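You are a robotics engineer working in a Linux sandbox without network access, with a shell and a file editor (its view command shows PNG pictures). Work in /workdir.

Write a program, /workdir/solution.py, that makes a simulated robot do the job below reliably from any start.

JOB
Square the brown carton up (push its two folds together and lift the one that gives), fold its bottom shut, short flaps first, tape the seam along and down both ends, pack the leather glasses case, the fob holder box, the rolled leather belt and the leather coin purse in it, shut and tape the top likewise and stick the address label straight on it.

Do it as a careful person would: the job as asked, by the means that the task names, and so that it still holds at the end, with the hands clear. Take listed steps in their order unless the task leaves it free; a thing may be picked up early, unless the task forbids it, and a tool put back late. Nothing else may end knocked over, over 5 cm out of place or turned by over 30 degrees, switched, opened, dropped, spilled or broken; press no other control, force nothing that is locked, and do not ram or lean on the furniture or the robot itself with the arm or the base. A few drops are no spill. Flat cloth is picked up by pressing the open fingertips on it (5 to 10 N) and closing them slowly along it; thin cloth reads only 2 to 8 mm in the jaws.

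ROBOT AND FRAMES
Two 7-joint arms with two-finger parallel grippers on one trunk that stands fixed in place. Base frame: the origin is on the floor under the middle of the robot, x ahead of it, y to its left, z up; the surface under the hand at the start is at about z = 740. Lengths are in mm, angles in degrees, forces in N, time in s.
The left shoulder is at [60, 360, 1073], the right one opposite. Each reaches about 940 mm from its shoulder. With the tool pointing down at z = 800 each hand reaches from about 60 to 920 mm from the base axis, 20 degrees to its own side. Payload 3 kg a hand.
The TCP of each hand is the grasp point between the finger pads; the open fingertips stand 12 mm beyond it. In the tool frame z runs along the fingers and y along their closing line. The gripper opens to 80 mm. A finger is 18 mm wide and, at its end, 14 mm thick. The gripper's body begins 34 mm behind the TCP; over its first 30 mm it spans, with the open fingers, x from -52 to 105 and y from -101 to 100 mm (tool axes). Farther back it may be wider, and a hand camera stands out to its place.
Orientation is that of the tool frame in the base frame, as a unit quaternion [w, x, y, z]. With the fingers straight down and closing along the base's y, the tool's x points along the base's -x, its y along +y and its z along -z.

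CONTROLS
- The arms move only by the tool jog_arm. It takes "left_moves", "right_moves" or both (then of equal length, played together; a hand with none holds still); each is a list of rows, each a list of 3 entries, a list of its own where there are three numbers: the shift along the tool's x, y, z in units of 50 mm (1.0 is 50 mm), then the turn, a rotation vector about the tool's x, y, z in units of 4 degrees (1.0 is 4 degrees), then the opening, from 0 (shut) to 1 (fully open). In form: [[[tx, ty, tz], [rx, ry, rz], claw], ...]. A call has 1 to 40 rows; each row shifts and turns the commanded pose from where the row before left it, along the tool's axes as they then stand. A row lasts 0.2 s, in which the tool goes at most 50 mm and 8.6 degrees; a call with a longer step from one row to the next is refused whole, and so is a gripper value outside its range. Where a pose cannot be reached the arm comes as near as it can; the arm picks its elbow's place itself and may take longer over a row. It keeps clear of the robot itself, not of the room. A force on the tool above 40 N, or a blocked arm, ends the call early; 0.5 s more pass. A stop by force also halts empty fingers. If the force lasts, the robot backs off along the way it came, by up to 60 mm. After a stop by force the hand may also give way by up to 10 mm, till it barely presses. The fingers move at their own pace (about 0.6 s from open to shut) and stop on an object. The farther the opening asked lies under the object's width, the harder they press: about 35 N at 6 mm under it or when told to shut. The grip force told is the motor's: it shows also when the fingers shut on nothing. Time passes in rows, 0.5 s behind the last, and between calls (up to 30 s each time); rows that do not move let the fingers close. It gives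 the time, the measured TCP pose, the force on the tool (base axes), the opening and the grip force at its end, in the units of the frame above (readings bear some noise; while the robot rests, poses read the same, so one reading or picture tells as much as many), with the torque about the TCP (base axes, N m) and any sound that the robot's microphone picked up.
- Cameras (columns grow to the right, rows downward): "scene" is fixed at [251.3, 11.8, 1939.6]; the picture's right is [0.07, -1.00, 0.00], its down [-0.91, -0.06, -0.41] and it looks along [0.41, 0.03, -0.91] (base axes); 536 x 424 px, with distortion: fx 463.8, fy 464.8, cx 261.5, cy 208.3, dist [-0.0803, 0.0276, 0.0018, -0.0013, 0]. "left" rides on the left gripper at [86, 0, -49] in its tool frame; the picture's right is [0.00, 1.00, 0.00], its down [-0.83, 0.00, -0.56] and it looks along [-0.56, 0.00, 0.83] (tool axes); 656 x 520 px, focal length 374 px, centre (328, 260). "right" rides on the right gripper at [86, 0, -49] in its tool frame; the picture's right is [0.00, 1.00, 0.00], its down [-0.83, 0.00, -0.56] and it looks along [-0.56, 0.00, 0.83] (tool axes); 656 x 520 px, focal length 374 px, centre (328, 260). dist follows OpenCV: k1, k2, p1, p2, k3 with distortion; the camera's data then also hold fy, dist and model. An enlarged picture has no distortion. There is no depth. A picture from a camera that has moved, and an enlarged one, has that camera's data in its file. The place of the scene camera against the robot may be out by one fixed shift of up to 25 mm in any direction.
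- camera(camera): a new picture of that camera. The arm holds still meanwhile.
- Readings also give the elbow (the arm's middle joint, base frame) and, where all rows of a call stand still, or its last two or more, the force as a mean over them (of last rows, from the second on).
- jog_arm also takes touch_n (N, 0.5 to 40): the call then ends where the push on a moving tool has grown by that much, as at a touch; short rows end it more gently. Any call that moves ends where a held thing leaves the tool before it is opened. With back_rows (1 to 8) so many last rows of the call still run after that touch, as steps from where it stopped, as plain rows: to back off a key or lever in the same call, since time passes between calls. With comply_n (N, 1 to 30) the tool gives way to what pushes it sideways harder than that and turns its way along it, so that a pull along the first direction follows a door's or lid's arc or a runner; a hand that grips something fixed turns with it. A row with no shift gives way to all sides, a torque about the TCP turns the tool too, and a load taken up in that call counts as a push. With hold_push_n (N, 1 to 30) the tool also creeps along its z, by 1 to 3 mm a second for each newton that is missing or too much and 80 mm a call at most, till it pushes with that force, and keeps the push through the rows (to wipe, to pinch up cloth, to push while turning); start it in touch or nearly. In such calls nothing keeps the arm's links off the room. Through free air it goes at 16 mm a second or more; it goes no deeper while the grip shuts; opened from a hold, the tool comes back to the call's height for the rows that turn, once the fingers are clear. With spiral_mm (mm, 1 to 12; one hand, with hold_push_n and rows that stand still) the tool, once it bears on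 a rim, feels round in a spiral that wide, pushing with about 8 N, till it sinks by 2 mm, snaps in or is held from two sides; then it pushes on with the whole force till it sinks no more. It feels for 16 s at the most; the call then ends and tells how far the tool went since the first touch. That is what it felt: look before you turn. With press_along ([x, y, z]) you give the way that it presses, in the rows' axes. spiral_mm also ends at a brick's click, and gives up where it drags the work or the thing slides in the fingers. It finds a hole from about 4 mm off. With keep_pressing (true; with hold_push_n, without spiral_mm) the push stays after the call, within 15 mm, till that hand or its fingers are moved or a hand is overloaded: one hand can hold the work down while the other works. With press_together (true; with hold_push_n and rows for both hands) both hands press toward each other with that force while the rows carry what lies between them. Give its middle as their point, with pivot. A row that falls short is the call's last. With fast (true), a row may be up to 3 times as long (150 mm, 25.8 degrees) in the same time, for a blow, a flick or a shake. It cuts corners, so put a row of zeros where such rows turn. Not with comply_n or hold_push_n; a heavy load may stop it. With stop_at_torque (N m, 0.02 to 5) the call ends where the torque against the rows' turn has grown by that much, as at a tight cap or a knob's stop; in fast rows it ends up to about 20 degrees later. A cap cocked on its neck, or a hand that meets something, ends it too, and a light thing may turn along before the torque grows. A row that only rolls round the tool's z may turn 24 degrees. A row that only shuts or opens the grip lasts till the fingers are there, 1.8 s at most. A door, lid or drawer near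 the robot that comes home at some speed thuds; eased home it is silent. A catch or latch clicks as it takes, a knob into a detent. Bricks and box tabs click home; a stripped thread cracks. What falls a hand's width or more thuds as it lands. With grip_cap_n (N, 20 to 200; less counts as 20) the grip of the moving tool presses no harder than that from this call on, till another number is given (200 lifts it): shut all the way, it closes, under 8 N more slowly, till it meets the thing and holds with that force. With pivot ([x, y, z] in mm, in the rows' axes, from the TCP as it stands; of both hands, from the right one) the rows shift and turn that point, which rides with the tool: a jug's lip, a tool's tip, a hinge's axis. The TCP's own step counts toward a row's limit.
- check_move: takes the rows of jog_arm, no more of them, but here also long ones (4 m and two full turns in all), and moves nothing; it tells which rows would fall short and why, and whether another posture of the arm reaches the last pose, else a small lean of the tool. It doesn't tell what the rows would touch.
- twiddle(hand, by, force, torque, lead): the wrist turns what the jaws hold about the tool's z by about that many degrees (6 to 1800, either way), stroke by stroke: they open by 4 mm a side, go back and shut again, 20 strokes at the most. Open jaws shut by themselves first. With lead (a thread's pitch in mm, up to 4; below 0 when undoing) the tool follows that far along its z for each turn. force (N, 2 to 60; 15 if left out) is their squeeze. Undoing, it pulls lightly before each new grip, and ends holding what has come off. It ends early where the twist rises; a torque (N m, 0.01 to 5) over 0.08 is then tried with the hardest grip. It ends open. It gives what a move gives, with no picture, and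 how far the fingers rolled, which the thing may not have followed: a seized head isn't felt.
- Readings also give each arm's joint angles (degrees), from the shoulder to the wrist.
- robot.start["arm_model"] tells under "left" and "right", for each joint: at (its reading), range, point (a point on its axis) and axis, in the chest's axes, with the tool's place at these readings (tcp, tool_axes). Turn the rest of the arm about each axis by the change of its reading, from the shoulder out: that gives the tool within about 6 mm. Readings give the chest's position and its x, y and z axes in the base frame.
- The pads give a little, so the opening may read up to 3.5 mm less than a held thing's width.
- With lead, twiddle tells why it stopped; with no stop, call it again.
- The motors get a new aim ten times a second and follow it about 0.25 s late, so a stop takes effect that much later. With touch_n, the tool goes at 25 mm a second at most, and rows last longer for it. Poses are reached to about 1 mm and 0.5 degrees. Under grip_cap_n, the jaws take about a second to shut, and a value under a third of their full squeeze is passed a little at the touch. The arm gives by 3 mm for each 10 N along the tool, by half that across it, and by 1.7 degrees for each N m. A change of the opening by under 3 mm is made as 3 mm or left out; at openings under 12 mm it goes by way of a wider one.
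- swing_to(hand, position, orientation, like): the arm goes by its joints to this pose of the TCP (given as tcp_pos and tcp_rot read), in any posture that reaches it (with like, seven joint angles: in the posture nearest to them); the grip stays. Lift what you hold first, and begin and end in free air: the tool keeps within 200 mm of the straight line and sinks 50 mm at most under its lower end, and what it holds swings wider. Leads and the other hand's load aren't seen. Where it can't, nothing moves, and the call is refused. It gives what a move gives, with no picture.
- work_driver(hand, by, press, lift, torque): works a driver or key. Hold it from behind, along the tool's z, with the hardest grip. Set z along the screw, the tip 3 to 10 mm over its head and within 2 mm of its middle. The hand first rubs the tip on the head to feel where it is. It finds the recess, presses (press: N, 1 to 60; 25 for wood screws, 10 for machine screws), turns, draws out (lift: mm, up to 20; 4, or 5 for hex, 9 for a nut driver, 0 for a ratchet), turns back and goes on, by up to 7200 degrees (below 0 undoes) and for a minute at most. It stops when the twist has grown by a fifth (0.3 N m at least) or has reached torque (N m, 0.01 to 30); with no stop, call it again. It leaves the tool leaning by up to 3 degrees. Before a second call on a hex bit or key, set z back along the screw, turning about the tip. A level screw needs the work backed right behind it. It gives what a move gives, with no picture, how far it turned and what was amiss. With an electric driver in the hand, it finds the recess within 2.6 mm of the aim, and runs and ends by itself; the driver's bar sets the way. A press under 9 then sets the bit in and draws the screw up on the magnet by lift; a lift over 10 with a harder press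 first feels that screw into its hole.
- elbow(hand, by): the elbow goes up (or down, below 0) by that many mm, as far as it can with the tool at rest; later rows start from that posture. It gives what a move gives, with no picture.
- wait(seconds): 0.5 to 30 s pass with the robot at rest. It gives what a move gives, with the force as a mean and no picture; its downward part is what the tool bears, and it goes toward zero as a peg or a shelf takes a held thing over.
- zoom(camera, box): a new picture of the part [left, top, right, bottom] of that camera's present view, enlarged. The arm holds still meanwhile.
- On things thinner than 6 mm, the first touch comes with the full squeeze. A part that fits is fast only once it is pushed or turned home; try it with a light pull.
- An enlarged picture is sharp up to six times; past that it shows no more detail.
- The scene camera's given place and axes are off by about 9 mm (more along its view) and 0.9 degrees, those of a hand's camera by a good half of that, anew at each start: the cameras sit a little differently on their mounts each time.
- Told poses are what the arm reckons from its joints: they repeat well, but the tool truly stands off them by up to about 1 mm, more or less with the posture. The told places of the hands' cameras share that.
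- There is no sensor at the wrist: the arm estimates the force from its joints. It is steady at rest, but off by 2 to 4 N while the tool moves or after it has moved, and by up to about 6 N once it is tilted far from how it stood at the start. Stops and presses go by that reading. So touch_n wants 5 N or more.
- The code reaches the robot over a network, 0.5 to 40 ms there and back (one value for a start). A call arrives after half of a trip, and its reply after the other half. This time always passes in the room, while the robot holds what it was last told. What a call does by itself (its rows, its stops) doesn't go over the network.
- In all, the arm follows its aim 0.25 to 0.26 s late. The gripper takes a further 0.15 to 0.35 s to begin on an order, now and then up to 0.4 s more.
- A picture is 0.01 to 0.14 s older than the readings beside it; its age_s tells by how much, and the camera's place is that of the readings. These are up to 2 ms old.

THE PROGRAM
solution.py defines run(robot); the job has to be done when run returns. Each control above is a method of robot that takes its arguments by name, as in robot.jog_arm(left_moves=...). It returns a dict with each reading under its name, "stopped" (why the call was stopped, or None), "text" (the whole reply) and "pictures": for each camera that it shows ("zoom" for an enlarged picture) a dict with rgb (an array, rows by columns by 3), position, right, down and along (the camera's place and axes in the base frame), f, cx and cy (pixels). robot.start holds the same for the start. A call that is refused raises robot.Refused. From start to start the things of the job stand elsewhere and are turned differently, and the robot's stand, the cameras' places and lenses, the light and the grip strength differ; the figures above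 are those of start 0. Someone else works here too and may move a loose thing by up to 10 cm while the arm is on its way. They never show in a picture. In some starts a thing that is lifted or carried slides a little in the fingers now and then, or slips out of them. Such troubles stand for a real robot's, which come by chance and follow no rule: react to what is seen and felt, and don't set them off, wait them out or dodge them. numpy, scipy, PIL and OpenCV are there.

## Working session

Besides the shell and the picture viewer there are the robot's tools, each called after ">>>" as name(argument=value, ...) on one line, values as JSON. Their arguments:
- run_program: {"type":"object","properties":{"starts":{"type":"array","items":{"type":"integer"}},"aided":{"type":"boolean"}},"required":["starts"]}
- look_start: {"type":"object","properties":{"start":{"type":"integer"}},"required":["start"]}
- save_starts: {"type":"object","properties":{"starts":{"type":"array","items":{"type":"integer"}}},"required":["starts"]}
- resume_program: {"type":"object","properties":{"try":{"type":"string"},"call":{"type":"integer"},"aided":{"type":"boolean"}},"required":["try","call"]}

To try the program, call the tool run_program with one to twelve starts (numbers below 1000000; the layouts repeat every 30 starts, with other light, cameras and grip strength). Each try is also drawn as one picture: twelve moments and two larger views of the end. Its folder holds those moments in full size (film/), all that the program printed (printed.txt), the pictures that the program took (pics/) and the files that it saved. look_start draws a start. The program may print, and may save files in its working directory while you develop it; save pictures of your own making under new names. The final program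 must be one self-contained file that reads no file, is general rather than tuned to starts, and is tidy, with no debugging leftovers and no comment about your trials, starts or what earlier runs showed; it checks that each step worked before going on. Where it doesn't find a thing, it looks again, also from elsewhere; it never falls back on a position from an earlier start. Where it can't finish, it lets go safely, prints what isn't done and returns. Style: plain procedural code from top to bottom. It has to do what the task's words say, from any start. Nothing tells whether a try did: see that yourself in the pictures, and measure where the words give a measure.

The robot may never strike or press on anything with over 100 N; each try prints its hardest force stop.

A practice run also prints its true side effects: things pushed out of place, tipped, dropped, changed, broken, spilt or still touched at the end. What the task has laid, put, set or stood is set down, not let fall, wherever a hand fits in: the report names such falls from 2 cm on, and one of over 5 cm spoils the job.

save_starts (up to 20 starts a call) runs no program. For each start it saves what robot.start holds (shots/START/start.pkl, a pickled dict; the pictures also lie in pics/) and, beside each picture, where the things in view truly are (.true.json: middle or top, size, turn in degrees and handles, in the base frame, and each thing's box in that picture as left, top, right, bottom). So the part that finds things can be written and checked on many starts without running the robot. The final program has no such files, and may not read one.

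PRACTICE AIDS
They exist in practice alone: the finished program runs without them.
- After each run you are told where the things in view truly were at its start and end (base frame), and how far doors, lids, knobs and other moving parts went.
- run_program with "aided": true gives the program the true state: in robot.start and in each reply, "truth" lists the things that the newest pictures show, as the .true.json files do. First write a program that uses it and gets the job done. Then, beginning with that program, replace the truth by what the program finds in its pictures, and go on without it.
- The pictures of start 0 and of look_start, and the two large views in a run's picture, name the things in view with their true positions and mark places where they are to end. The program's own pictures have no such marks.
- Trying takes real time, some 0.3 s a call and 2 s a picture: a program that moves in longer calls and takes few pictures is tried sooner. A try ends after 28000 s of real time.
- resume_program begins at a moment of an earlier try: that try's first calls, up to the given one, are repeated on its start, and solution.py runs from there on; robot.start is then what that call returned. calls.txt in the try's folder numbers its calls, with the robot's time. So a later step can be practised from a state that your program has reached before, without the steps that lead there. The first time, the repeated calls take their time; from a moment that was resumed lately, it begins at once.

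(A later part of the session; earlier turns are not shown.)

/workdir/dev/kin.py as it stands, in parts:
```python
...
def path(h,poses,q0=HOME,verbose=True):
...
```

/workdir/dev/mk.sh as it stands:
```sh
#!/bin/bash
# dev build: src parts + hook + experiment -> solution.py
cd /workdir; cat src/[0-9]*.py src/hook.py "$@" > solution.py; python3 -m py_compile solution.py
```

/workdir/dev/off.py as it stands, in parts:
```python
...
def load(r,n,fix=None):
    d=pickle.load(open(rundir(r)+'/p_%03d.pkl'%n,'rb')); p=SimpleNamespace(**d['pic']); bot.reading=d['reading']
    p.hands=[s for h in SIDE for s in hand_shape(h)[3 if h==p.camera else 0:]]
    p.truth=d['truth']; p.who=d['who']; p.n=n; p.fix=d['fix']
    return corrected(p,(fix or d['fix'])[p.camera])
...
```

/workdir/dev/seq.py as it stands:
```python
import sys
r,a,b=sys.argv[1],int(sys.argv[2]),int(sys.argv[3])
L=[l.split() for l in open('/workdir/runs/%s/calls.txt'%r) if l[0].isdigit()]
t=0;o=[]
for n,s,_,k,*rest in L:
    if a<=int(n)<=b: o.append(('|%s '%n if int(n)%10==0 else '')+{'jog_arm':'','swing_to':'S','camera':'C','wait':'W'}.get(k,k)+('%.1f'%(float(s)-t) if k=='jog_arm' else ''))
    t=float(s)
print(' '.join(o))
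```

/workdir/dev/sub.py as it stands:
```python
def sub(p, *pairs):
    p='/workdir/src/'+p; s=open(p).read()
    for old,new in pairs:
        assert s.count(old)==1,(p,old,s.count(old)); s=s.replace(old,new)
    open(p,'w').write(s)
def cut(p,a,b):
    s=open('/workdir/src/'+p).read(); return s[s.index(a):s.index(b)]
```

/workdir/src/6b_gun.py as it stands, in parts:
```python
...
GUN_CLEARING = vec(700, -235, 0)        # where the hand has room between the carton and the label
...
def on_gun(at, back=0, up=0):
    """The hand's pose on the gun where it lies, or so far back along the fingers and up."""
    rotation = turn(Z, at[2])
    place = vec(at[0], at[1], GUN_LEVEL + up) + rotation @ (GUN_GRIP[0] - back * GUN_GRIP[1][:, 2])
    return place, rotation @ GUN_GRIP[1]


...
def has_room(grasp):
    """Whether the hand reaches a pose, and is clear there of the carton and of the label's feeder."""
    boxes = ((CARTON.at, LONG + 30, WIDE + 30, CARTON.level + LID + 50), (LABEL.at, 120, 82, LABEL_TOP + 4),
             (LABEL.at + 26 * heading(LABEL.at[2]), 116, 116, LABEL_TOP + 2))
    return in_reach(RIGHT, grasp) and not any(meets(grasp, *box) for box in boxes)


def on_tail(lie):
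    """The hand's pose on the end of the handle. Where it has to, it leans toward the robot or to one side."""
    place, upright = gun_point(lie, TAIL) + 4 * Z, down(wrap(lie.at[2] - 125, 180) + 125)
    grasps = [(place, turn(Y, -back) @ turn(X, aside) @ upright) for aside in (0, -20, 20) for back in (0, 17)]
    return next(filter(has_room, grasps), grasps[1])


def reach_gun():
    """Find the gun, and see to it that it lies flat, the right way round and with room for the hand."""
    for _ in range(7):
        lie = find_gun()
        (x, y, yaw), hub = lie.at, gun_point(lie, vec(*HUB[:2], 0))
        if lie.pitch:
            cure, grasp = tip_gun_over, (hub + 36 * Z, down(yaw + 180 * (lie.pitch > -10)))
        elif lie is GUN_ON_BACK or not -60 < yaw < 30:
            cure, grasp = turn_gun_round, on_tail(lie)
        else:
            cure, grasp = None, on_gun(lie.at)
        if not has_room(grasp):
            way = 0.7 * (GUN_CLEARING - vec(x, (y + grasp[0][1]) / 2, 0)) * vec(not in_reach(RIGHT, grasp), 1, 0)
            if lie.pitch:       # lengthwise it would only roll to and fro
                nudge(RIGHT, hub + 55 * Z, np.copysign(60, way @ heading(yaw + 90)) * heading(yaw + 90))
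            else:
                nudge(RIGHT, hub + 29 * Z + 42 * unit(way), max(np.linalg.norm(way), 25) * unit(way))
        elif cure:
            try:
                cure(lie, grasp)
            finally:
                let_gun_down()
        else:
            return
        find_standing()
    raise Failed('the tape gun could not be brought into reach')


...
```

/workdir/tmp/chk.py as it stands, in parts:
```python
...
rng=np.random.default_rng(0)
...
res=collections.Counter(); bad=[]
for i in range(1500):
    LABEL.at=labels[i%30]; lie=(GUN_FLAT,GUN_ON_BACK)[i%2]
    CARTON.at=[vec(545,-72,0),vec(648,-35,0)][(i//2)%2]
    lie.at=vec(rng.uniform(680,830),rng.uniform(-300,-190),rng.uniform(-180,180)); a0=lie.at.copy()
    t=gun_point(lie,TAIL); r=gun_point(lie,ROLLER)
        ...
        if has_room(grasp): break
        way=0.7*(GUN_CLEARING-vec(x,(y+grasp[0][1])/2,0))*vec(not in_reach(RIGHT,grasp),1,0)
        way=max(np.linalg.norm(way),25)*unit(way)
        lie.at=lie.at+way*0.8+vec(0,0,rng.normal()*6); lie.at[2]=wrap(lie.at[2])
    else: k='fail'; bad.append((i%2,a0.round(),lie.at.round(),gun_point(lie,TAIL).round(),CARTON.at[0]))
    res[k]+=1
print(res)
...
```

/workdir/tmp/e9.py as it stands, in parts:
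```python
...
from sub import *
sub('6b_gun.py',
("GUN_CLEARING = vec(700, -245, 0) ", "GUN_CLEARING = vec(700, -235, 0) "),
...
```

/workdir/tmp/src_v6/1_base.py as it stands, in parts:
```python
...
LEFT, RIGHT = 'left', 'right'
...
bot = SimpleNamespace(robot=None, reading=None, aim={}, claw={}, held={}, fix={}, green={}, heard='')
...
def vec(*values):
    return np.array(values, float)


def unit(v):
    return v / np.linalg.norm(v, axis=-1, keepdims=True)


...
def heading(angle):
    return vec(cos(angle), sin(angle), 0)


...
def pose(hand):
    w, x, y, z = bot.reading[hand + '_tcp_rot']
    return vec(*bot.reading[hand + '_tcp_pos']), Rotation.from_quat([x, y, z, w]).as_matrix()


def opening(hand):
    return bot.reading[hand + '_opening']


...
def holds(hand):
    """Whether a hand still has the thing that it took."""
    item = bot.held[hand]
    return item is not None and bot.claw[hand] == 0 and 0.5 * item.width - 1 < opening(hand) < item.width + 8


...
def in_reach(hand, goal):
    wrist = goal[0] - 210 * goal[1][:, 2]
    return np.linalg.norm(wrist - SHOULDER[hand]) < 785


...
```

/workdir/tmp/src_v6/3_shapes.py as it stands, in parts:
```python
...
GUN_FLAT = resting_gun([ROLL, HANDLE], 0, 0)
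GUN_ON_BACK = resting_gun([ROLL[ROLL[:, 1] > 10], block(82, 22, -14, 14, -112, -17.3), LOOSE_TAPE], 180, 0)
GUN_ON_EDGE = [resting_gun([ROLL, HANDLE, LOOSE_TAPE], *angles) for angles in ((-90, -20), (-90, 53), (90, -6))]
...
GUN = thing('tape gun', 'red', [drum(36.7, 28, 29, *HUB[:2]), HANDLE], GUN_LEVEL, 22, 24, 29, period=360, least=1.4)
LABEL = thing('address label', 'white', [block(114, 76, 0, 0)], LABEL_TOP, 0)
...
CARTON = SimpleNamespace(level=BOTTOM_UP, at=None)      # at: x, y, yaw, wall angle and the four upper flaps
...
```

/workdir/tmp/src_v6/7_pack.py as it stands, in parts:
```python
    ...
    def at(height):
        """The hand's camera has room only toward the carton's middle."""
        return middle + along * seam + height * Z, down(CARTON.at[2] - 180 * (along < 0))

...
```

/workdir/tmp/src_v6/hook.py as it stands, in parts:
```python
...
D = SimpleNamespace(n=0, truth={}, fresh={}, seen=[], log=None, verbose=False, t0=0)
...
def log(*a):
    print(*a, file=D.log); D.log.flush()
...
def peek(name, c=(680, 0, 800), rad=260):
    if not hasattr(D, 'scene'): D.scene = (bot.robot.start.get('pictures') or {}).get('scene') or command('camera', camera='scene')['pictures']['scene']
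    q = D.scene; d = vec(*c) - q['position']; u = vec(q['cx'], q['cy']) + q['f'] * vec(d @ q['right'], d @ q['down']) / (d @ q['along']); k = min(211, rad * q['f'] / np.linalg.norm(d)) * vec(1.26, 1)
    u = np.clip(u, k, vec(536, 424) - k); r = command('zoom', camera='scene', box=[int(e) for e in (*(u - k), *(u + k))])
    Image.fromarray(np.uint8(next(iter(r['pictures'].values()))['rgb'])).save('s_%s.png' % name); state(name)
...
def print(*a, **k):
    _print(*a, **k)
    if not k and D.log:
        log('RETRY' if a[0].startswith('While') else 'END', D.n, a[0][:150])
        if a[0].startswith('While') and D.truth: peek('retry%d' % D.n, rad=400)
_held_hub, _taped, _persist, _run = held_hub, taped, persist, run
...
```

```bash
cd /workdir && cat > tmp/ed.py <<'E'
import sys; sys.path.insert(0,'dev')
from sub import sub
sub('6b_gun.py',
('for aside in (0, -20, 20) for back in (0, 17)]\n    return next(filter(has_room, grasps), grasps[1])\n',
 '''for aside in (0, -20) for back in (0, 9, 18)]
    return next(filter(has_room, grasps), grasps[2])


def way_to_room(lie, grasp):
    """The shortest way for the gun, toward the clearing if it can be, after which the hand has room at its grasp."""
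    home = GUN_CLEARING + 25 * X - vec(*lie.at[:2], 0)
    ways = [length * heading(angle) for length in (25, 45, 70, 100, 140) for angle in range(0, 360, 30)]
    ways = [way for way in ways if has_room((grasp[0] + 0.7 * way, grasp[1]))]
    return min(ways, key=lambda way: np.linalg.norm(way) + np.linalg.norm(home - way), default=home)
'''),
('''            way = 0.7 * (GUN_CLEARING - vec(x, (y + grasp[0][1]) / 2, 0)) * vec(not in_reach(RIGHT, grasp), 1, 0)
''','''            way = way_to_room(lie, grasp)
'''),
('max(np.linalg.norm(way), 25) * unit(way))','way)'),
('(x, y, yaw), hub = lie.at, gun_point','yaw, hub = lie.at[2], gun_point'))
E
python3 tmp/ed.py
python3 - <<'E'
s=open('/workdir/tmp/chk.py').read()
s=s.replace("""        way=0.7*(GUN_CLEARING-vec(x,(y+grasp[0][1])/2,0))*vec(not in_reach(RIGHT,grasp),1,0)
        way=max(np.linalg.norm(way),25)*unit(way)
""","        way=way_to_room(lie,grasp); W.append(np.linalg.norm(way))\n").replace("bad=[]","bad=[]; W=[]; E=[]").replace("    res[k]+=1","    res[k]+=1; E.append(lie.at)").replace("range(1500)","range(800)")
s+='''
print(collections.Counter(np.round(W)), np.percentile(E,[0,2,50,98,100],axis=0).round())
for s in range(30):
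    d=json.load(open(glob.glob(f'shots/{s}/pics/*scene.true.json')[0])); d=d if isinstance(d,list) else d.get('things',d)
    T={t['name']:vec(*(t.get('centre') or t.get('middle'))[:2],t.get('yaw',t.get('turn'))) for t in d if (t.get('centre') or t.get('middle')) and t['name'] in ('address label','red tape gun')}
    LABEL.at=T['address label']; GUN_FLAT.at=T['red tape gun']
    for c in vec(648,-35,0), vec(545,-72,0):
        CARTON.at=c
        if not has_room(on_gun(GUN_FLAT.at)): print(s,c,GUN_FLAT.at,way_to_room(GUN_FLAT,on_gun(GUN_FLAT.at)).round())
'''
open('/workdir/tmp/chk.py','w').write(s)
E
python3 tmp/chk.py; cat dev/x9.py; cat dev/x4.py
```

```text
30 [ 732. -457. -120.] [ 809. -390.  -55.]
Counter({1: 283, 0: 269, 2: 34, 3: 7, 5: 1, 'fail': 1})
(1, array([ 802., -285.,  153.]), array([ 794., -325.,  146.]), array([ 896., -417.,  767.]), np.float64(545.0))
True [ 0.14700031 -0.34202014 -0.92812345]
Counter({np.float64(25.0): 90, np.float64(100.0): 85, np.float64(70.0): 76, np.float64(45.0): 68, np.float64(140.0): 52, np.float64(39.0): 2, np.float64(69.0): 1, np.float64(85.0): 1, np.float64(97.0): 1, np.float64(119.0): 1, np.float64(113.0): 1, np.float64(50.0): 1, np.float64(67.0): 1, np.float64(111.0): 1, np.float64(86.0): 1, np.float64(112.0): 1, np.float64(62.0): 1}) [[ 644. -383. -180.]
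 [ 676. -326. -178.]
 [ 746. -245.   -9.]
 [ 836. -163.  174.]
 [ 876. -132.  179.]]
5 [545. -72.   0.] [ 707. -242.   -3.] [ 22. -13.   0.]
8 [545. -72.   0.] [ 729. -243.   -5.] [-22. -13.   0.]
10 [545. -72.   0.] [ 715. -243.   -5.] [ 22. -13.   0.]
15 [545. -72.   0.] [ 720. -244.   -4.] [ 22. -13.   0.]
# full drops of the upright gun: tmp/arg = run call specs...; spec = roller height over GUN_STAND[,dx[,dy[,lean]]]
_find_gun = find_gun
def find_gun():
    lie = None; D.qs = []
    try: lie = _find_gun(); return lie
    finally:
        t = D.truth.get('red tape gun', {}); D.k = getattr(D, 'k', 0) + 1
        log('G', D.n, [i for i, l in enumerate((GUN_FLAT, GUN_ON_BACK, *GUN_ON_EDGE)) if l is lie], GUN.at, vec(*D.qs[-5:]), 'true', t.get('centre'), t.get('yaw'), t.get('tilt'))
        if D.show: Image.fromarray(pickle.load(open(sorted(__import__('glob').glob('p_*.pkl'))[-1], 'rb'))['pic']['rgb']).save('s_g%02d.png' % D.k)
def traced(f):
    def g(*a): log('G  ->', f.__name__, D.n); return f(*a)
    return g
nudge, tip_gun_over, turn_gun_round = map(traced, (nudge, tip_gun_over, turn_gun_round))
TRIES = 3
def main():
    a = open('/workdir/tmp/arg').read().split(); restore(a[0], int(a[1])); D.show = False
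    go(RIGHT, shifted(RIGHT, 20 * Z)); ready(RIGHT); go(RIGHT, look_pose(vec(770, -420, LABEL_TOP), 0, 300), rest=1); see(LABEL, [take(RIGHT)], FEEDER_PLACES)
    for f in a[2:]:
        reach_gun()
        if f == 'n':
            lay_tape(pick_gun()); put_gun_back(); find_standing(*CARTON.at[:4], 90, 90, 90, 90); taped(52); continue
        pick_gun(); D.show = True
        h, dx, dy, lean = (list(map(float, f.split(','))) + [0, 0, 0])[:4]
        go(RIGHT, raising() + [with_roller(GUN_STAND + max(h, 45) * Z), with_roller(GUN_STAND + vec(dx, dy, h), lean=lean)], step=20, sweep=6)
        bot.heard = ''; command('jog_arm', right_moves=[[[0.01, 0, 0], [0, 0, 0], 0.5]] * 7 + [[[-0.01, 0, 0], [0, 0, 0], 0]] * 7)
        log('G ---- drop', f, opening(RIGHT), bot.heard)
        if not persist('recover', lambda: (clear_hands(), put_gun_back(), find_standing())): break
        t = D.truth['red tape gun']; log('G end', t['centre'], t['yaw'], t['tilt'], 'home', GUN.home); D.show = False
    peek('gz', rad=400)
def main():
    _run(bot.robot); peek('4end',rad=150)Traceback (most recent call last):
  File "/workdir/tmp/chk.py", line 37, in <module>
    LABEL.at=T['address label']; GUN_FLAT.at=T['red tape gun']
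                                             ~^^^^^^^^^^^^^^^^
KeyError: 'red tape gun'
```

View /workdir/runs/135_start19/film.png

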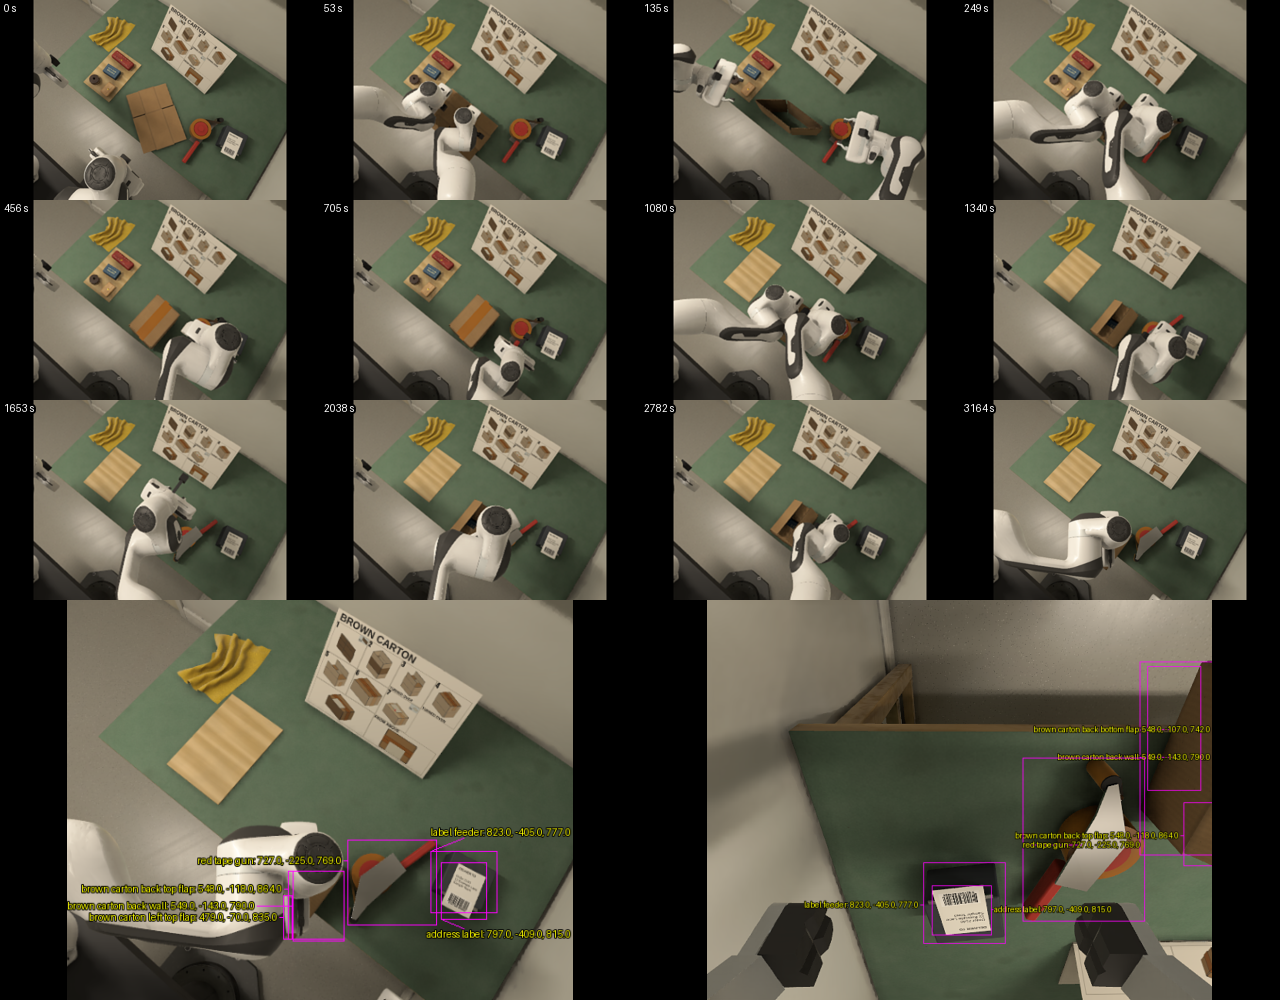

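```bash
cd /workdir && cat src/6c_tape.py; grep -n -B2 -A42 '^def turn_over' src/6a_flaps.py | cut -d- -f2- | head -70; grep -n 'WORKPLACE' src/[0-9]*.py | cut -c1-170
```

```text
# ---------------------------------------------------------------- taping

def lay_tape(hub):
    """Roll tape up the far wall, along the seam and down the near wall, and cut it there.

    The left hand holds the flaps down, first across the seam ahead of the roller and then beside it."""
    middle, seam, left = carton_axes()
    top, wall = CARTON.level + LID, LONG / 2 + CARD
    rest, handle = np.clip(long_flaps().min() - 3, 15, 75), opening(RIGHT)
    steep = np.interp(bot.reading['right_gripper_force'], [22, 27], [62, 53])     # a weak grip needs a short lever

    def roller(along, up, lean=0):
        return with_roller(middle + along * seam + (top + up) * Z, CARTON.at[2] - 90, 90, lean)

    def across(up, claw, aside=0):
        point = middle - 70 * seam + aside * left + (top + up) * Z
        return (*by_tip(point, turn(left, -12) @ tool(-Z, left), x=9), claw)

    def edge(fold):
        return WIDE / 2 + CARD * cos(fold) - FLAP * sin(fold)

    def closing(fold):
        """The fingers follow the flaps' edges inward as they press them down."""
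        half = np.clip(edge(fold) - max(edge(rest) - 40, -5), 8, 40)
        return across((FLAP - max(0, half - edge(fold)) / sin(fold)) * cos(fold) + 2 * sin(fold) - 3, half / 40)

    def beside(up, aside=0):
        point = middle - 10 * seam + (62 + aside) * left + (top + up) * Z
        return (*by_tip(point, tool(-Z * cos(33) - left * sin(33), seam), x=9), 1)

    go(RIGHT, raising(), step=20, sweep=6)
    go(LEFT, [across(120, 1), across(FLAP * cos(rest) + 12, 1)])
    go(LEFT, [closing(fold) for fold in np.linspace(rest, 85, 12)] + [across(-9, 0.2)], step=4, rest=1)
    if not 1 < lag(LEFT)[2] < 14:
        raise Failed('the flaps were not felt shut')
    go(RIGHT, [shifted(RIGHT, (middle[0] + wall + 35 - GUN_STAND[0]) * X), roller(wall + 28, -46)], step=25, rest=1)
    if gun_slid(hub):
        raise Failed('the tape gun slid in the fingers')
    for gap in 3, 0, -3, -6, -9:
        if hears('rip', RIGHT, roller(wall + gap, -46), step=3, rest=2):
            break
    else:
        raise Failed('the tape did not catch on the far wall')
    go(RIGHT, [roller(wall + along, up) for along, up in
               ((gap - 2, -44), (gap - 2, -12), (3, 3), (0, 14), (-7, 11), (-12, 8), (-45, 8))], step=4)
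    go(LEFT, [across(40, 0.2), across(70, 1, 200), beside(60, 120), beside(20)], step=30)
    go(LEFT, beside(-9), step=6, rest=1)
    go(RIGHT, [roller(-20, 8, 25), roller(-96, 8, 40)], step=6, sweep=3)
    go(RIGHT, [roller(-wall - gap, up, lean) for gap, up, lean in
               ((10, 8, 43), (24, 4, 46), (20, -6, steep - 3), (8, -7, steep), (-2, -9, steep), (-5, -16, steep))],
       step=3, sweep=1.5, rest=1)
    sag = 5 + 6 * max(0, opening(RIGHT) - handle)       # the gun yields by prying the fingers open
    go(RIGHT, roller(-wall + 5, sag - 46, steep), step=3, rest=1)
    cutting = (3, -38, 48), (7, -41, 40), (45, -44, 40), (80, -44, 25), (120, -44, 5)
    if not hears('snap', RIGHT, [roller(-wall - gap, up, lean) for gap, up, lean in cutting], step=8, sweep=2.5):
        raise Failed('the tape was not cut')
    go(RIGHT, roller(-wall - 90, 40, 5), step=25)
    go(LEFT, [beside(40), beside(120, 200)], step=30)


def taped(depth):
    """Look whether tape covers the seam, and each end wall down to a depth."""
    middle, seam, left = carton_axes()
    top, end = middle + (CARTON.level + LID) * Z, (LONG / 2 + CARD) * seam

    def contrast(picture, spot):
        red, blue, _ = tints(picture)
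        strip = np.float32(project(picture, spot + np.outer([-15, -10, 10, 15, -46, -38, 38, 46], left)))
        orange = cv2.remap(red - blue, strip[None], None, cv2.INTER_LINEAR)[0]
        return np.median(orange[:4]) - np.median(orange[4:])

    withdraw()
    swing(RIGHT, (vec(680, -240, 1050), down(180)), GUN_POSTURE)
    go(RIGHT, look_pose(top + end - 30 * Z, 180, 230), rest=1)
    far = take(RIGHT)
    go(RIGHT, (vec(660, -260, CLEAR), down(180)))
    ready(LEFT)
    go(LEFT, look_pose(top - end - 10 * Z, 0, 270, 15), rest=1)
    near = take(LEFT)
    found = [max(contrast(far, top + along * seam), contrast(near, top + along * seam)) for along in range(-90, 91, 20)]
    found += [contrast(picture, top + side * end - spot * Z)
              for picture, side in ((far, 1), (near, -1)) for spot in (14, 32, depth)]
    return min(found) > 0.2


def tape_end():
    """Tape the upper end shut, and once more where the tape falls short."""
    for depth in 52, 52, 52, 32, 32:
        if long_flaps().min() > 80 and taped(depth):
            return
        if not (abs(CARTON.at[:3] - WORKPLACE) < (20, 20, 7)).all():
            shift_carton(WORKPLACE)
            find_standing(*WORKPLACE, *CARTON.at[3:])
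        reach_gun()
        lay_tape(pick_gun())
        put_gun_back()
        find_standing(*CARTON.at[:4], 90, 90, 90, 90)
    raise Failed('the tape did not go on')




30:def turn_over():
    """Roll the carton upright between both hands, and spread its long top flaps."""
    if CARTON.level == BOTTOM_UP:
        start, low = vec(WORKPLACE[0], -3, 0), BOTTOM_UP - 20
        shift_carton(start)
        move(**clamping(start, low, 6, 0), step=15)
        move(**clamping(start, low, SQUEEZE, 0), step=4, rest=1)
        if (lag(LEFT) - lag(RIGHT))[1] < 4:
            raise Failed('the carton was not between the hands')
        move(**in_step([clamping(start, low + 40, SQUEEZE, 0), clamping(start, 925, SQUEEZE, 0, 0)]), step=15, sweep=4)
        move(**in_step(clamping(start, 925, SQUEEZE, roll, 0) for roll in (60, 120, 180)), sweep=6)
        CARTON.level, CARTON.at = UPRIGHT, vec(*WORKPLACE, 90, 0, 0, 0, 0)
        move(**in_step([clamping(WORKPLACE, 880, SQUEEZE, 180, 0), clamping(WORKPLACE, UPRIGHT + 50, SQUEEZE, 180)]),
             step=12, sweep=4)
        move(**clamping(WORKPLACE, UPRIGHT + 19, SQUEEZE, 180), step=5, rest=1)
        move(**clamping(WORKPLACE, UPRIGHT + 19, 12, 180), step=6)
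        move(**clamping(WORKPLACE, 980, 40, 180))
        find_standing()
    if long_flaps().max() > -45:
        set_square()
        spread_flaps(-122)
    if long_flaps().max() > -45:
        raise Failed('the top flaps did not stay spread')


# ---------------------------------------------------------------- folding the flaps
# At a flap, a fingertip's place is (inward, up) from the flap's hinge.

def at_long_flaps(inward, up, lean):
    """Poses of both hands' shut fingertips, each at the long flap on its side."""
    middle, seam, left = carton_axes()
    moment = {}
    for hand, side in SIDE.items():
        point = middle + side * (WIDE / 2 - inward) * left - 20 * seam + (CARTON.level + LONG_HINGE + up) * Z
        moment[hand] = (*by_tip(point, tool(-Z * cos(lean) - side * left * sin(lean), side * seam)), 0)
    return moment


def spread_flaps(most):
    """Bend both long flaps outward to an angle."""
    def tips(fold):
        radius = np.interp(-fold, [0, 90, 125], [55, 48, 42])
        return at_long_flaps(radius * sin(fold) + 9 * cos(fold), radius * cos(fold) - 4 * sin(fold), 20)
src/5_erect.py:3:WORKPLACE = vec(648, -35, 0)        # where the carton stands, seam along x, while it is shut and taped
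src/5_erect.py:122:    goal = vec(WORKPLACE[0] + height / 2, 0, 0)
src/5_erect.py:163:    find_standing(WORKPLACE[0], 0, -90, 34, 0, 0, 0, 0)
src/5_erect.py:172:        middle = vec(x, y, 0) + (vec(WORKPLACE[0], 0, 0) - vec(x, y, 0)) * part + (BOTTOM_UP + 16 + lift) * Z
src/5_erect.py:191:    find_standing(WORKPLACE[0], 0, -138, 96, 0, 0, 0, 0)
src/5_erect.py:197:    goal = vec(*WORKPLACE, 91.5 if CARTON.level == BOTTOM_UP else start[3])
src/5_erect.py:218:    return (abs(CARTON.at[:3] - WORKPLACE) < (12, 15, 5)).all()
src/6a_flaps.py:33:        start, low = vec(WORKPLACE[0], -3, 0), BOTTOM_UP - 20
src/6a_flaps.py:41:        CARTON.level, CARTON.at = UPRIGHT, vec(*WORKPLACE, 90, 0, 0, 0, 0)
src/6a_flaps.py:42:        move(**in_step([clamping(WORKPLACE, 880, SQUEEZE, 180, 0), clamping(WORKPLACE, UPRIGHT + 50, SQUEEZE, 180)]),
src/6a_flaps.py:44:        move(**clamping(WORKPLACE, UPRIGHT + 19, SQUEEZE, 180), step=5, rest=1)
src/6a_flaps.py:45:        move(**clamping(WORKPLACE, UPRIGHT + 19, 12, 180), step=6)
src/6a_flaps.py:46:        move(**clamping(WORKPLACE, 980, 40, 180))
src/6c_tape.py:91:        if not (abs(CARTON.at[:3] - WORKPLACE) < (20, 20, 7)).all():
src/6c_tape.py:92:            shift_carton(WORKPLACE)
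src/6c_tape.py:93:            find_standing(*WORKPLACE, *CARTON.at[3:])
```

```bash
cd /workdir && grep -n -E '^G|RETRY|FAIL' runs/135_start19/log.txt | head -9 | cut -c1-200; python3 dev/seq.py 135_start19 476 520 | cut -c1-170; grep -E 'carton' runs/135_start19/log.txt | awk 'NR%14==1' | cut -c1-160 | head -14
```

```text
3:G 8 [0] [ 743.5 -249.9    0.5] [1.8] true [743.0, -250.0, 769.0] 0.0 0
13:G 33 [1] [ 938.1 -310.2  166.4] [0.3 0.9 0.4 0.  0.4] true [937.0, -306.0, 767.0] 165.0 177
14:G  -> nudge 33
23:G 50 [1] [ 767.  -237.3  165.3] [0.5 1.  0.4 0.  0.4] true [769.0, -236.0, 769.0] 165.0 180
24:G  -> nudge 50
26:  FAIL nudge:279 [ 14  39  -2 104  25  37 -97] [ 696.  -198.   811.9] F [ 0.1  2.1 -0.1]
27:RETRY 53 While trying to recover: stopped in row 12 (right hand): the force on the tool passed its limit at 40 N (the readings are from after the stop); the co
39:G 94 [1] [ 769.4 -239.1  165.3] [0.5 1.  0.4 0.  0.4] true [772.0, -238.0, 767.0] 164.0 176
40:G  -> nudge 94
C 2.6 C 2.5 |480 C 1.0 2.3 1.5 C 2.3 7.7 4.1 1.1 1.5 |490 2.1 0.9 1.4 1.7 S S 1.3 C 1.4 C |500 1.7 C 3.9 1.6 2.9 7.2 1.5 S S C |510 C S S 1.1 C 1.4 C 1.7 C 4.5 |520 1.7
FAILED the label does not lie straight on the carton
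```

```bash
cd /workdir && sed -n 13,45p runs/135_start19/log.txt | cut -c1-200; tail -12 runs/135_start19/log.txt | cut -c1-200; ls runs/135_start19/*.png | head -5; sed -n 1,60p src/hook.py | cut -c1-170
```

```text
G 33 [1] [ 938.1 -310.2  166.4] [0.3 0.9 0.4 0.  0.4] true [937.0, -306.0, 767.0] 165.0 177
G  -> nudge 33
36 nudge:279 r (873 -276 812) e(0 -0 6) F(-2 0 8) o0 
  see 42 standing [633 -34  -9  93  45  90  42  90] q1.5 err [-0.5 -0.4] yaw -0.0 ang 87 bb=90 bt=43 fb=90 ft=43 lb=89 lt=88 rt=88
  see 46 tape gun [ 766.3 -272.6  166.1] q0.7 err [ -2.7 -36.6   1.1]
  see 50 tape gun [ 768.1 -231.1  144.2] q0.5 err [ -0.9   4.9 -20.8]
  see 50 tape gun [ 767.  -237.3  165.3] q1.0 err [-2.  -1.3  0.3]
  see 50 tape gun [ 736.2 -164.7  130.7] q0.4 err [-32.8  71.3 -34.3]
  see 50 tape gun [ 653.7   35.7 -105. ] q0.0 err [-115.3  271.7   90. ]
  see 50 tape gun [ 741.4 -172.8  132.6] q0.4 err [-27.6  63.2 -32.4]
G 50 [1] [ 767.  -237.3  165.3] [0.5 1.  0.4 0.  0.4] true [769.0, -236.0, 769.0] 165.0 180
G  -> nudge 50
  ! 53 ['stopped in row 12 (right hand): the force on the tool passed its limit at 40 N (the readings are from after the stop); the commanded pose is now the measured one']
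  FAIL nudge:279 [ 14  39  -2 104  25  37 -97] [ 696.  -198.   811.9] F [ 0.1  2.1 -0.1]
RETRY 53 While trying to recover: stopped in row 12 (right hand): the force on the tool passed its limit at 40 N (the readings are from after the stop); the co
  ## 55 retry53 @641,38,790 y-9.0 t90 bbf=90 btf=43 bw=92 fbf=90 ftf=43 lbf=89 ltf=88 rbf=89 rtf=88
  see 66 standing [634 -34  -9  93  45  90  42  90] q1.6 err [ 0.2 -0.5] yaw -0.1 ang 87 bb=90 bt=43 fb=90 ft=43 lb=89 lt=88 rb=89 rt=88
  see 75 standing [633 -34  -9  93  45  90  43  90] q1.6 err [-0.2 -0.8] yaw -0.1 ang 87 bb=90 bt=43 fb=90 ft=43 lt=88 rb=89 rt=88
STAGE 75 recover True
  see 86 standing [648 -35   0  93  45  90  43  90] q1.7 err [ 0.5 -0.1] yaw -0.2 ang 87 bb=90 bt=43 fb=90 ft=43 lt=88 rb=89 rt=88
  see 90 tape gun [ 761.4 -273.3  165.5] q0.6 err [-10.6 -35.3   1.5]
  see 94 tape gun [ 772.3 -233.1  144.3] q0.5 err [  0.3   4.9 -19.7]
  see 94 tape gun [ 769.4 -239.1  165.3] q1.0 err [-2.6 -1.1  1.3]
  see 94 tape gun [ 742.8 -166.6  129. ] q0.4 err [-29.2  71.4 -35. ]
  see 94 tape gun [692.  -5. 120.] q0.0 err [-80. 233. -44.]
  see 94 tape gun [ 839.1 -255.1  147.1] q0.4 err [ 67.1 -17.1 -16.9]
G 94 [1] [ 769.4 -239.1  165.3] [0.5 1.  0.4 0.  0.4] true [772.0, -238.0, 767.0] 164.0 176
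G  -> nudge 94
97 nudge:279 r (699 -199 812) e(0 -0 6) F(-3 2 10) o0 
  see 103 standing [649 -36   0  93  45  90  43  90] q1.7 err [ 0.6 -0.8] yaw -0.3 ang 87 bb=90 bt=43 fb=90 ft=43 lb=89 lt=88 rb=89 rt=88
  see 107 tape gun [ 721.3 -256.1  164.8] q0.6 err [ -4.7 -36.1   0.8]
  see 111 tape gun [ 725.8 -215.3  143.8] q0.5 err [ -0.2   4.7 -20.2]
  see 111 tape gun [ 722.8 -220.6  164.6] q1.0 err [-3.2 -0.6  0.6]
  see 1119 standing [649 -35   0  93  45  90  43  90] q1.7 err [ 0.6 -1. ] yaw -0.2 ang 87 bb=90 bt=43 fb=90 ft=43 lt=88 rb=89 rt=88
1123 hold_label:1595 l (694 -9 854) e(2 -2 7) F(3 -2 11) o29 
1124 stick_label:1626 l (666 -10 854) e(-0 -3 6) F(-5 -0 13) o29 
1125 stick_label:1626 l (643 -10 854) e(-0 -2 6) F(-2 -1 14) o29 
1126 stick_label:1626 l (620 -10 854) e(-1 -3 6) F(-4 -2 14) o29 
1127 stick_label:1626 l (596 -10 854) e(-1 -2 6) F(-4 -3 14) o29 
  see 1133 standing [544 -71   0  93  45  90  43  90] q1.4 err [-0.5 -0. ] yaw -0.2 ang 87 bt=43 fb=90 ft=43 lb=89 lt=88 rt=88
  see 1137 address label [449.6  59.7 -86.4] q0.4 err [-347.4  468.7   83.6]
  see 1139 address label [478.9  60.7  89.3] q1.3 err [-318.1  469.7   79.3]
FAILED the label does not lie straight on the carton
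  ## 1140 fail @541,1,790 y0.0 t90 bbf=90 btf=43 bw=92 fbf=90 ftf=43 lbf=89 ltf=88 rbf=89 rtf=88
real s 1509 robot s 3164 calls 1140
runs/135_start19/film.png
runs/135_start19/s_fail.png
runs/135_start19/s_g02.png
runs/135_start19/s_g03.png
runs/135_start19/s_gy.png


# ================================================================ development hooks (never in the final build)
import pickle, os, time, sys
from PIL import Image
np.set_printoptions(precision=1, suppress=True, linewidth=170)
D = SimpleNamespace(n=0, truth={}, fresh={}, seen=[], log=None, verbose=False, t0=0)
def force(hand): return vec(*bot.reading[hand + '_wrist_force'])
def log(*a):
    print(*a, file=D.log); D.log.flush()
def note(r):
    if r.get('truth') is not None and r.get('pictures'):
        D.seen = []
        for t in r['truth']:
            n = t['name'].replace('brown carton ', ''); D.truth[n] = D.fresh[n] = t; D.seen.append(n)
_command, _move, _take, _swing = command, move, take, swing
def command(name, **kw):
    D.n += 1
    try: r = _command(name, **kw)
    except Failed as e:
        log('  !', D.n, caller(), str(e)[:200]); raise
    note(r)
    odd = [l[:170] for l in r['text'].split('\n') if 'heard' in l or 'reach' in l or 'stopped' in l]
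    odd = [l.replace('the force on the tool changed by as much as was asked', 'touch') for l in odd if l.replace('rip', '').strip('heard: ,') or D.verbose]
    if r.get('right_elbow') is not None and r['right_elbow'][1] < -455: log('  ! elbow', D.n, r['right_elbow'])
    if odd and name != 'check_move': log('  !', D.n, odd)
    return r
def caller():
    f = sys._getframe(2)
    while f.f_code.co_name in ('go', 'hears', 'grip', 'move', 'ready', 'close_on', 'back_off', 'take', 'swing', 'split') or f.f_code.co_name.startswith('<'): f = f.f_back
    return '%s:%d' % (f.f_code.co_name, f.f_lineno)
def margin(h):
    q = np.array(bot.reading[h + '_joint angles']); lo = np.array([-164, -99, -164, 6, -164, -33, -209]); hi = np.array([164, 99, 164, 174, 164, 179, 119])
    return np.minimum(q - lo, hi - q).min()
def hands(left, right): return {h: p if isinstance(p, list) else [p] for h, p in ((LEFT, left), (RIGHT, right)) if p is not None}
def move(left=None, right=None, **pace):
    who = caller(); paths = hands(left, right)
    try: done = _move(left, right, **pace)
    except Failed:
        log('  FAIL', who, *[np.round(bot.reading[h + '_joint angles']).astype(int) for h in paths], *[pose(h)[0] for h in paths], 'F', *[force(h) for h in paths]); raise
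    for h in paths:
        e = pose(h)[0] - bot.aim[h][0]; m = margin(h)
        if D.verbose or np.linalg.norm(e) > 2.5 or m < 4 or not done:
            log('%d %s %s (%.0f %.0f %.0f) e(%.0f %.0f %.0f) F(%.0f %.0f %.0f) o%.0f' % (D.n, who, h[0], *pose(h)[0], *e, *force(h), opening(h)), np.round(bot.reading[h +
    return done
def take(camera):
    p = _take(camera)
    pickle.dump(dict(pic=vars(p), who=caller(), truth={n: D.truth[n] for n in D.seen}, fix=bot.fix, reading={k: v for k, v in bot.reading.items() if k not in ('pictures',
    return p
def joints(): log('  q', *[np.round(bot.reading[h + '_joint angles']).astype(int) for h in SIDE])
def state(tag=''):
    o = []
    for n in D.seen:
        t = D.truth[n]
        if 'now' in t and abs(t['now']) > 1.5 and (n not in ('left wall', 'right wall') or 'back wall' not in D.seen): o.append('%s=%d' % (''.join(w[0] for w in n.split()
        elif n == 'brown carton': o.append('@%d,%d,%d y%s t%s' % (*t['centre'], t.get('yaw'), t.get('tilt')))
    log('  ##', D.n, tag, ' '.join(sorted(o)))
def peek(name, c=(680, 0, 800), rad=260):
    if not hasattr(D, 'scene'): D.scene = (bot.robot.start.get('pictures') or {}).get('scene') or command('camera', camera='scene')['pictures']['scene']
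    q = D.scene; d = vec(*c) - q['position']; u = vec(q['cx'], q['cy']) + q['f'] * vec(d @ q['right'], d @ q['down']) / (d @ q['along']); k = min(211, rad * q['f'] / np.l
```

```bash
cd /workdir && python3 - <<'E'
s=open('/workdir/tmp/chk.py').read()
s=s.replace("[vec(545,-72,0),vec(648,-35,0)]","[vec(635,-35,-8),vec(648,-35,0)]").replace("rng.uniform(680,830),rng.uniform(-300,-190)","rng.uniform(680,900),rng.uniform(-320,-170)")
s=s.replace("    d=json.load(open(glob.glob(f'shots/{s}/pics/*scene.true.json')[0])); d=d if isinstance(d,list) else d.get('things',d)","    d=sum([(lambda d:d if isinstance(d,list) else d.get('things',d))(json.load(open(f))) for f in glob.glob(f'shots/{s}/pics/*.true.json')],[])")
s=s.replace("    LABEL.at=T['address label']; GUN","    if len(T)<2: print(s,'n/a'); continue\n    LABEL.at=T['address label']; GUN").replace("for c in vec(648,-35,0), vec(545,-72,0):","for c in vec(648,-35,0), vec(640,-50,-5):")
open('/workdir/tmp/chk.py','w').write(s)
E
python3 tmp/chk.py 2>&1 | cut -c1-250; sed -n 60,197p src/hook.py | grep -n -E '^def ' 
```

```text
30 [ 732. -457. -120.] [ 809. -390.  -55.]
Counter({1: 291, 0: 217, 2: 77, 3: 11, 4: 3, 6: 1})
True [ 0.14700031 -0.34202014 -0.92812345]
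Counter({np.float64(140.0): 110, np.float64(25.0): 97, np.float64(100.0): 90, np.float64(70.0): 70, np.float64(45.0): 58, np.float64(161.0): 3, np.float64(179.0): 3, np.float64(168.0): 3, np.float64(142.0): 3, np.float64(145.0): 3, np.float64(172.0):
 [ 681. -341. -177.]
 [ 754. -251.   -7.]
 [ 893. -164.  172.]
 [ 944. -137.  180.]]
16 n/a
17 [648. -35.   0.] [ 740. -250.    0.] [-12.  22.   0.]
17 [640. -50.  -5.] [ 740. -250.    0.] [-12.  22.   0.]
19 n/a
4:def snap(h, name): Image.fromarray(take(h).rgb).save('s_%s.png' % name)
5:def keep():
7:def restore(run, n=None):
15:def agreement(*a):
18:def locate(item, *a, **k):
22:def find_lying():
26:def find_standing(*a):
34:def print(*a, **k):
40:def held_hub():
44:def taped(depth):
56:def persist(name, *a):
58:def dev_begin(robot):
64:def steps(first, last=99):
68:def run(robot):
75:def stepwise(on=True):
85:def dry(fn, *a, **k):
103:def gjk(a, b):
107:def fine_hand(p, R, claw):
111:def clearance(L, R_):
116:def offline(fn, *a, **k):
134:def rectify(p, origin, u, v, name, size=(160, 130), k=3):
```

```bash
cd /workdir && sed -n 115,135p src/hook.py | cut -c1-220; cat > dev/x11.py <<'E'
# whole job; the gun is let go at a random moment of its free-air travel, once for each end
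_find_gun = find_gun
def find_gun():
    lie = None; D.qs = []
    try: lie = _find_gun(); return lie
    finally:
        t = D.truth.get('red tape gun', {})
        log('G', D.n, [i for i, l in enumerate((GUN_FLAT, GUN_ON_BACK, *GUN_ON_EDGE)) if l is lie], GUN.at, 'true', t.get('centre'), t.get('yaw'), t.get('tilt'))
def traced(f):
    def g(*a): log('G  ->', f.__name__, D.n, a[-1] if f.__name__ == 'nudge' else ''); return f(*a)
    return g
nudge, tip_gun_over, turn_gun_round = map(traced, (nudge, tip_gun_over, turn_gun_round))
_logged = command
def command(name, **kw):
    if name == 'jog_arm' and 'right_moves' in kw and 'left_moves' not in kw and bot.held.get(RIGHT) is GUN and holds(RIGHT) and CARTON.level not in D.dropped:
        f = sys._getframe(1); names = []
        while f: names.append(f.f_code.co_name); f = f.f_back
        rows = kw['right_moves']; way = sum(np.linalg.norm(r[0]) * 50 for r in rows)
        free = ('lay_tape' in names or 'lower_gun' in names) and way > 1.0 * 9 * len(rows)
        if free:
            D.left -= way
            if D.left < 0:
                k = int(np.clip(len(rows) * (1 + D.left / way), 1, len(rows)))
                D.dropped.add(CARTON.level); D.left = D.rng.uniform(0, 900)
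                _logged(name, **{**kw, 'right_moves': rows[:k]}); bot.heard = ''
                r = _logged(name, right_moves=[[[0.01, 0, 0], [0, 0, 0], 0.5]] * 7 + [[[-0.01, 0, 0], [0, 0, 0], 0]] * 7)
                log('G ---- drop', D.n, [n for n in names if 'tape' in n or 'gun' in n][0], pose(RIGHT)[0], opening(RIGHT), bot.heard)
                return {**r, 'stopped': 'the held thing left the tool'}
    return _logged(name, **kw)
def main():
    D.rng = np.random.default_rng(int(bot.robot.start['pictures']['scene']['rgb'].sum())); D.dropped = set(); D.left = D.rng.uniform(0, 900)
    _run(bot.robot); peek('4end', rad=150)
E
dev/mk.sh dev/x11.py
```

```text
def persist(name, *a):
    ok = _persist(name, *a); keep(); log('STAGE', D.n, name, ok); return ok
def dev_begin(robot):
    D.log = open('log.txt', 'w'); D.t0 = time.time()
    bot.robot, bot.reading = robot, robot.start; note(robot.start)
    for h in SIDE:
        bot.aim[h] = pose(h); bot.claw[h] = 0 if robot.start[h + '_gripper_force'] > 5 else min(1, opening(h) / 80); bot.held[h] = None
    bot.fix = {c: np.zeros(6) for c in SIDE}
def steps(first, last=99):
    for st in STEPS[first:last]:
        if not persist(*st): return False
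    return True
def run(robot):
    dev_begin(robot)
    try: main()
    except Failed as e:
        log('FAILED', e); peek('fail', rad=400)
    log('real s %.0f robot s %.0f calls %d' % (time.time() - D.t0, bot.reading['t'], D.n))
_move1 = move
def stepwise(on=True):
    """split every move into one call per waypoint, with a log line and truth for each"""
```

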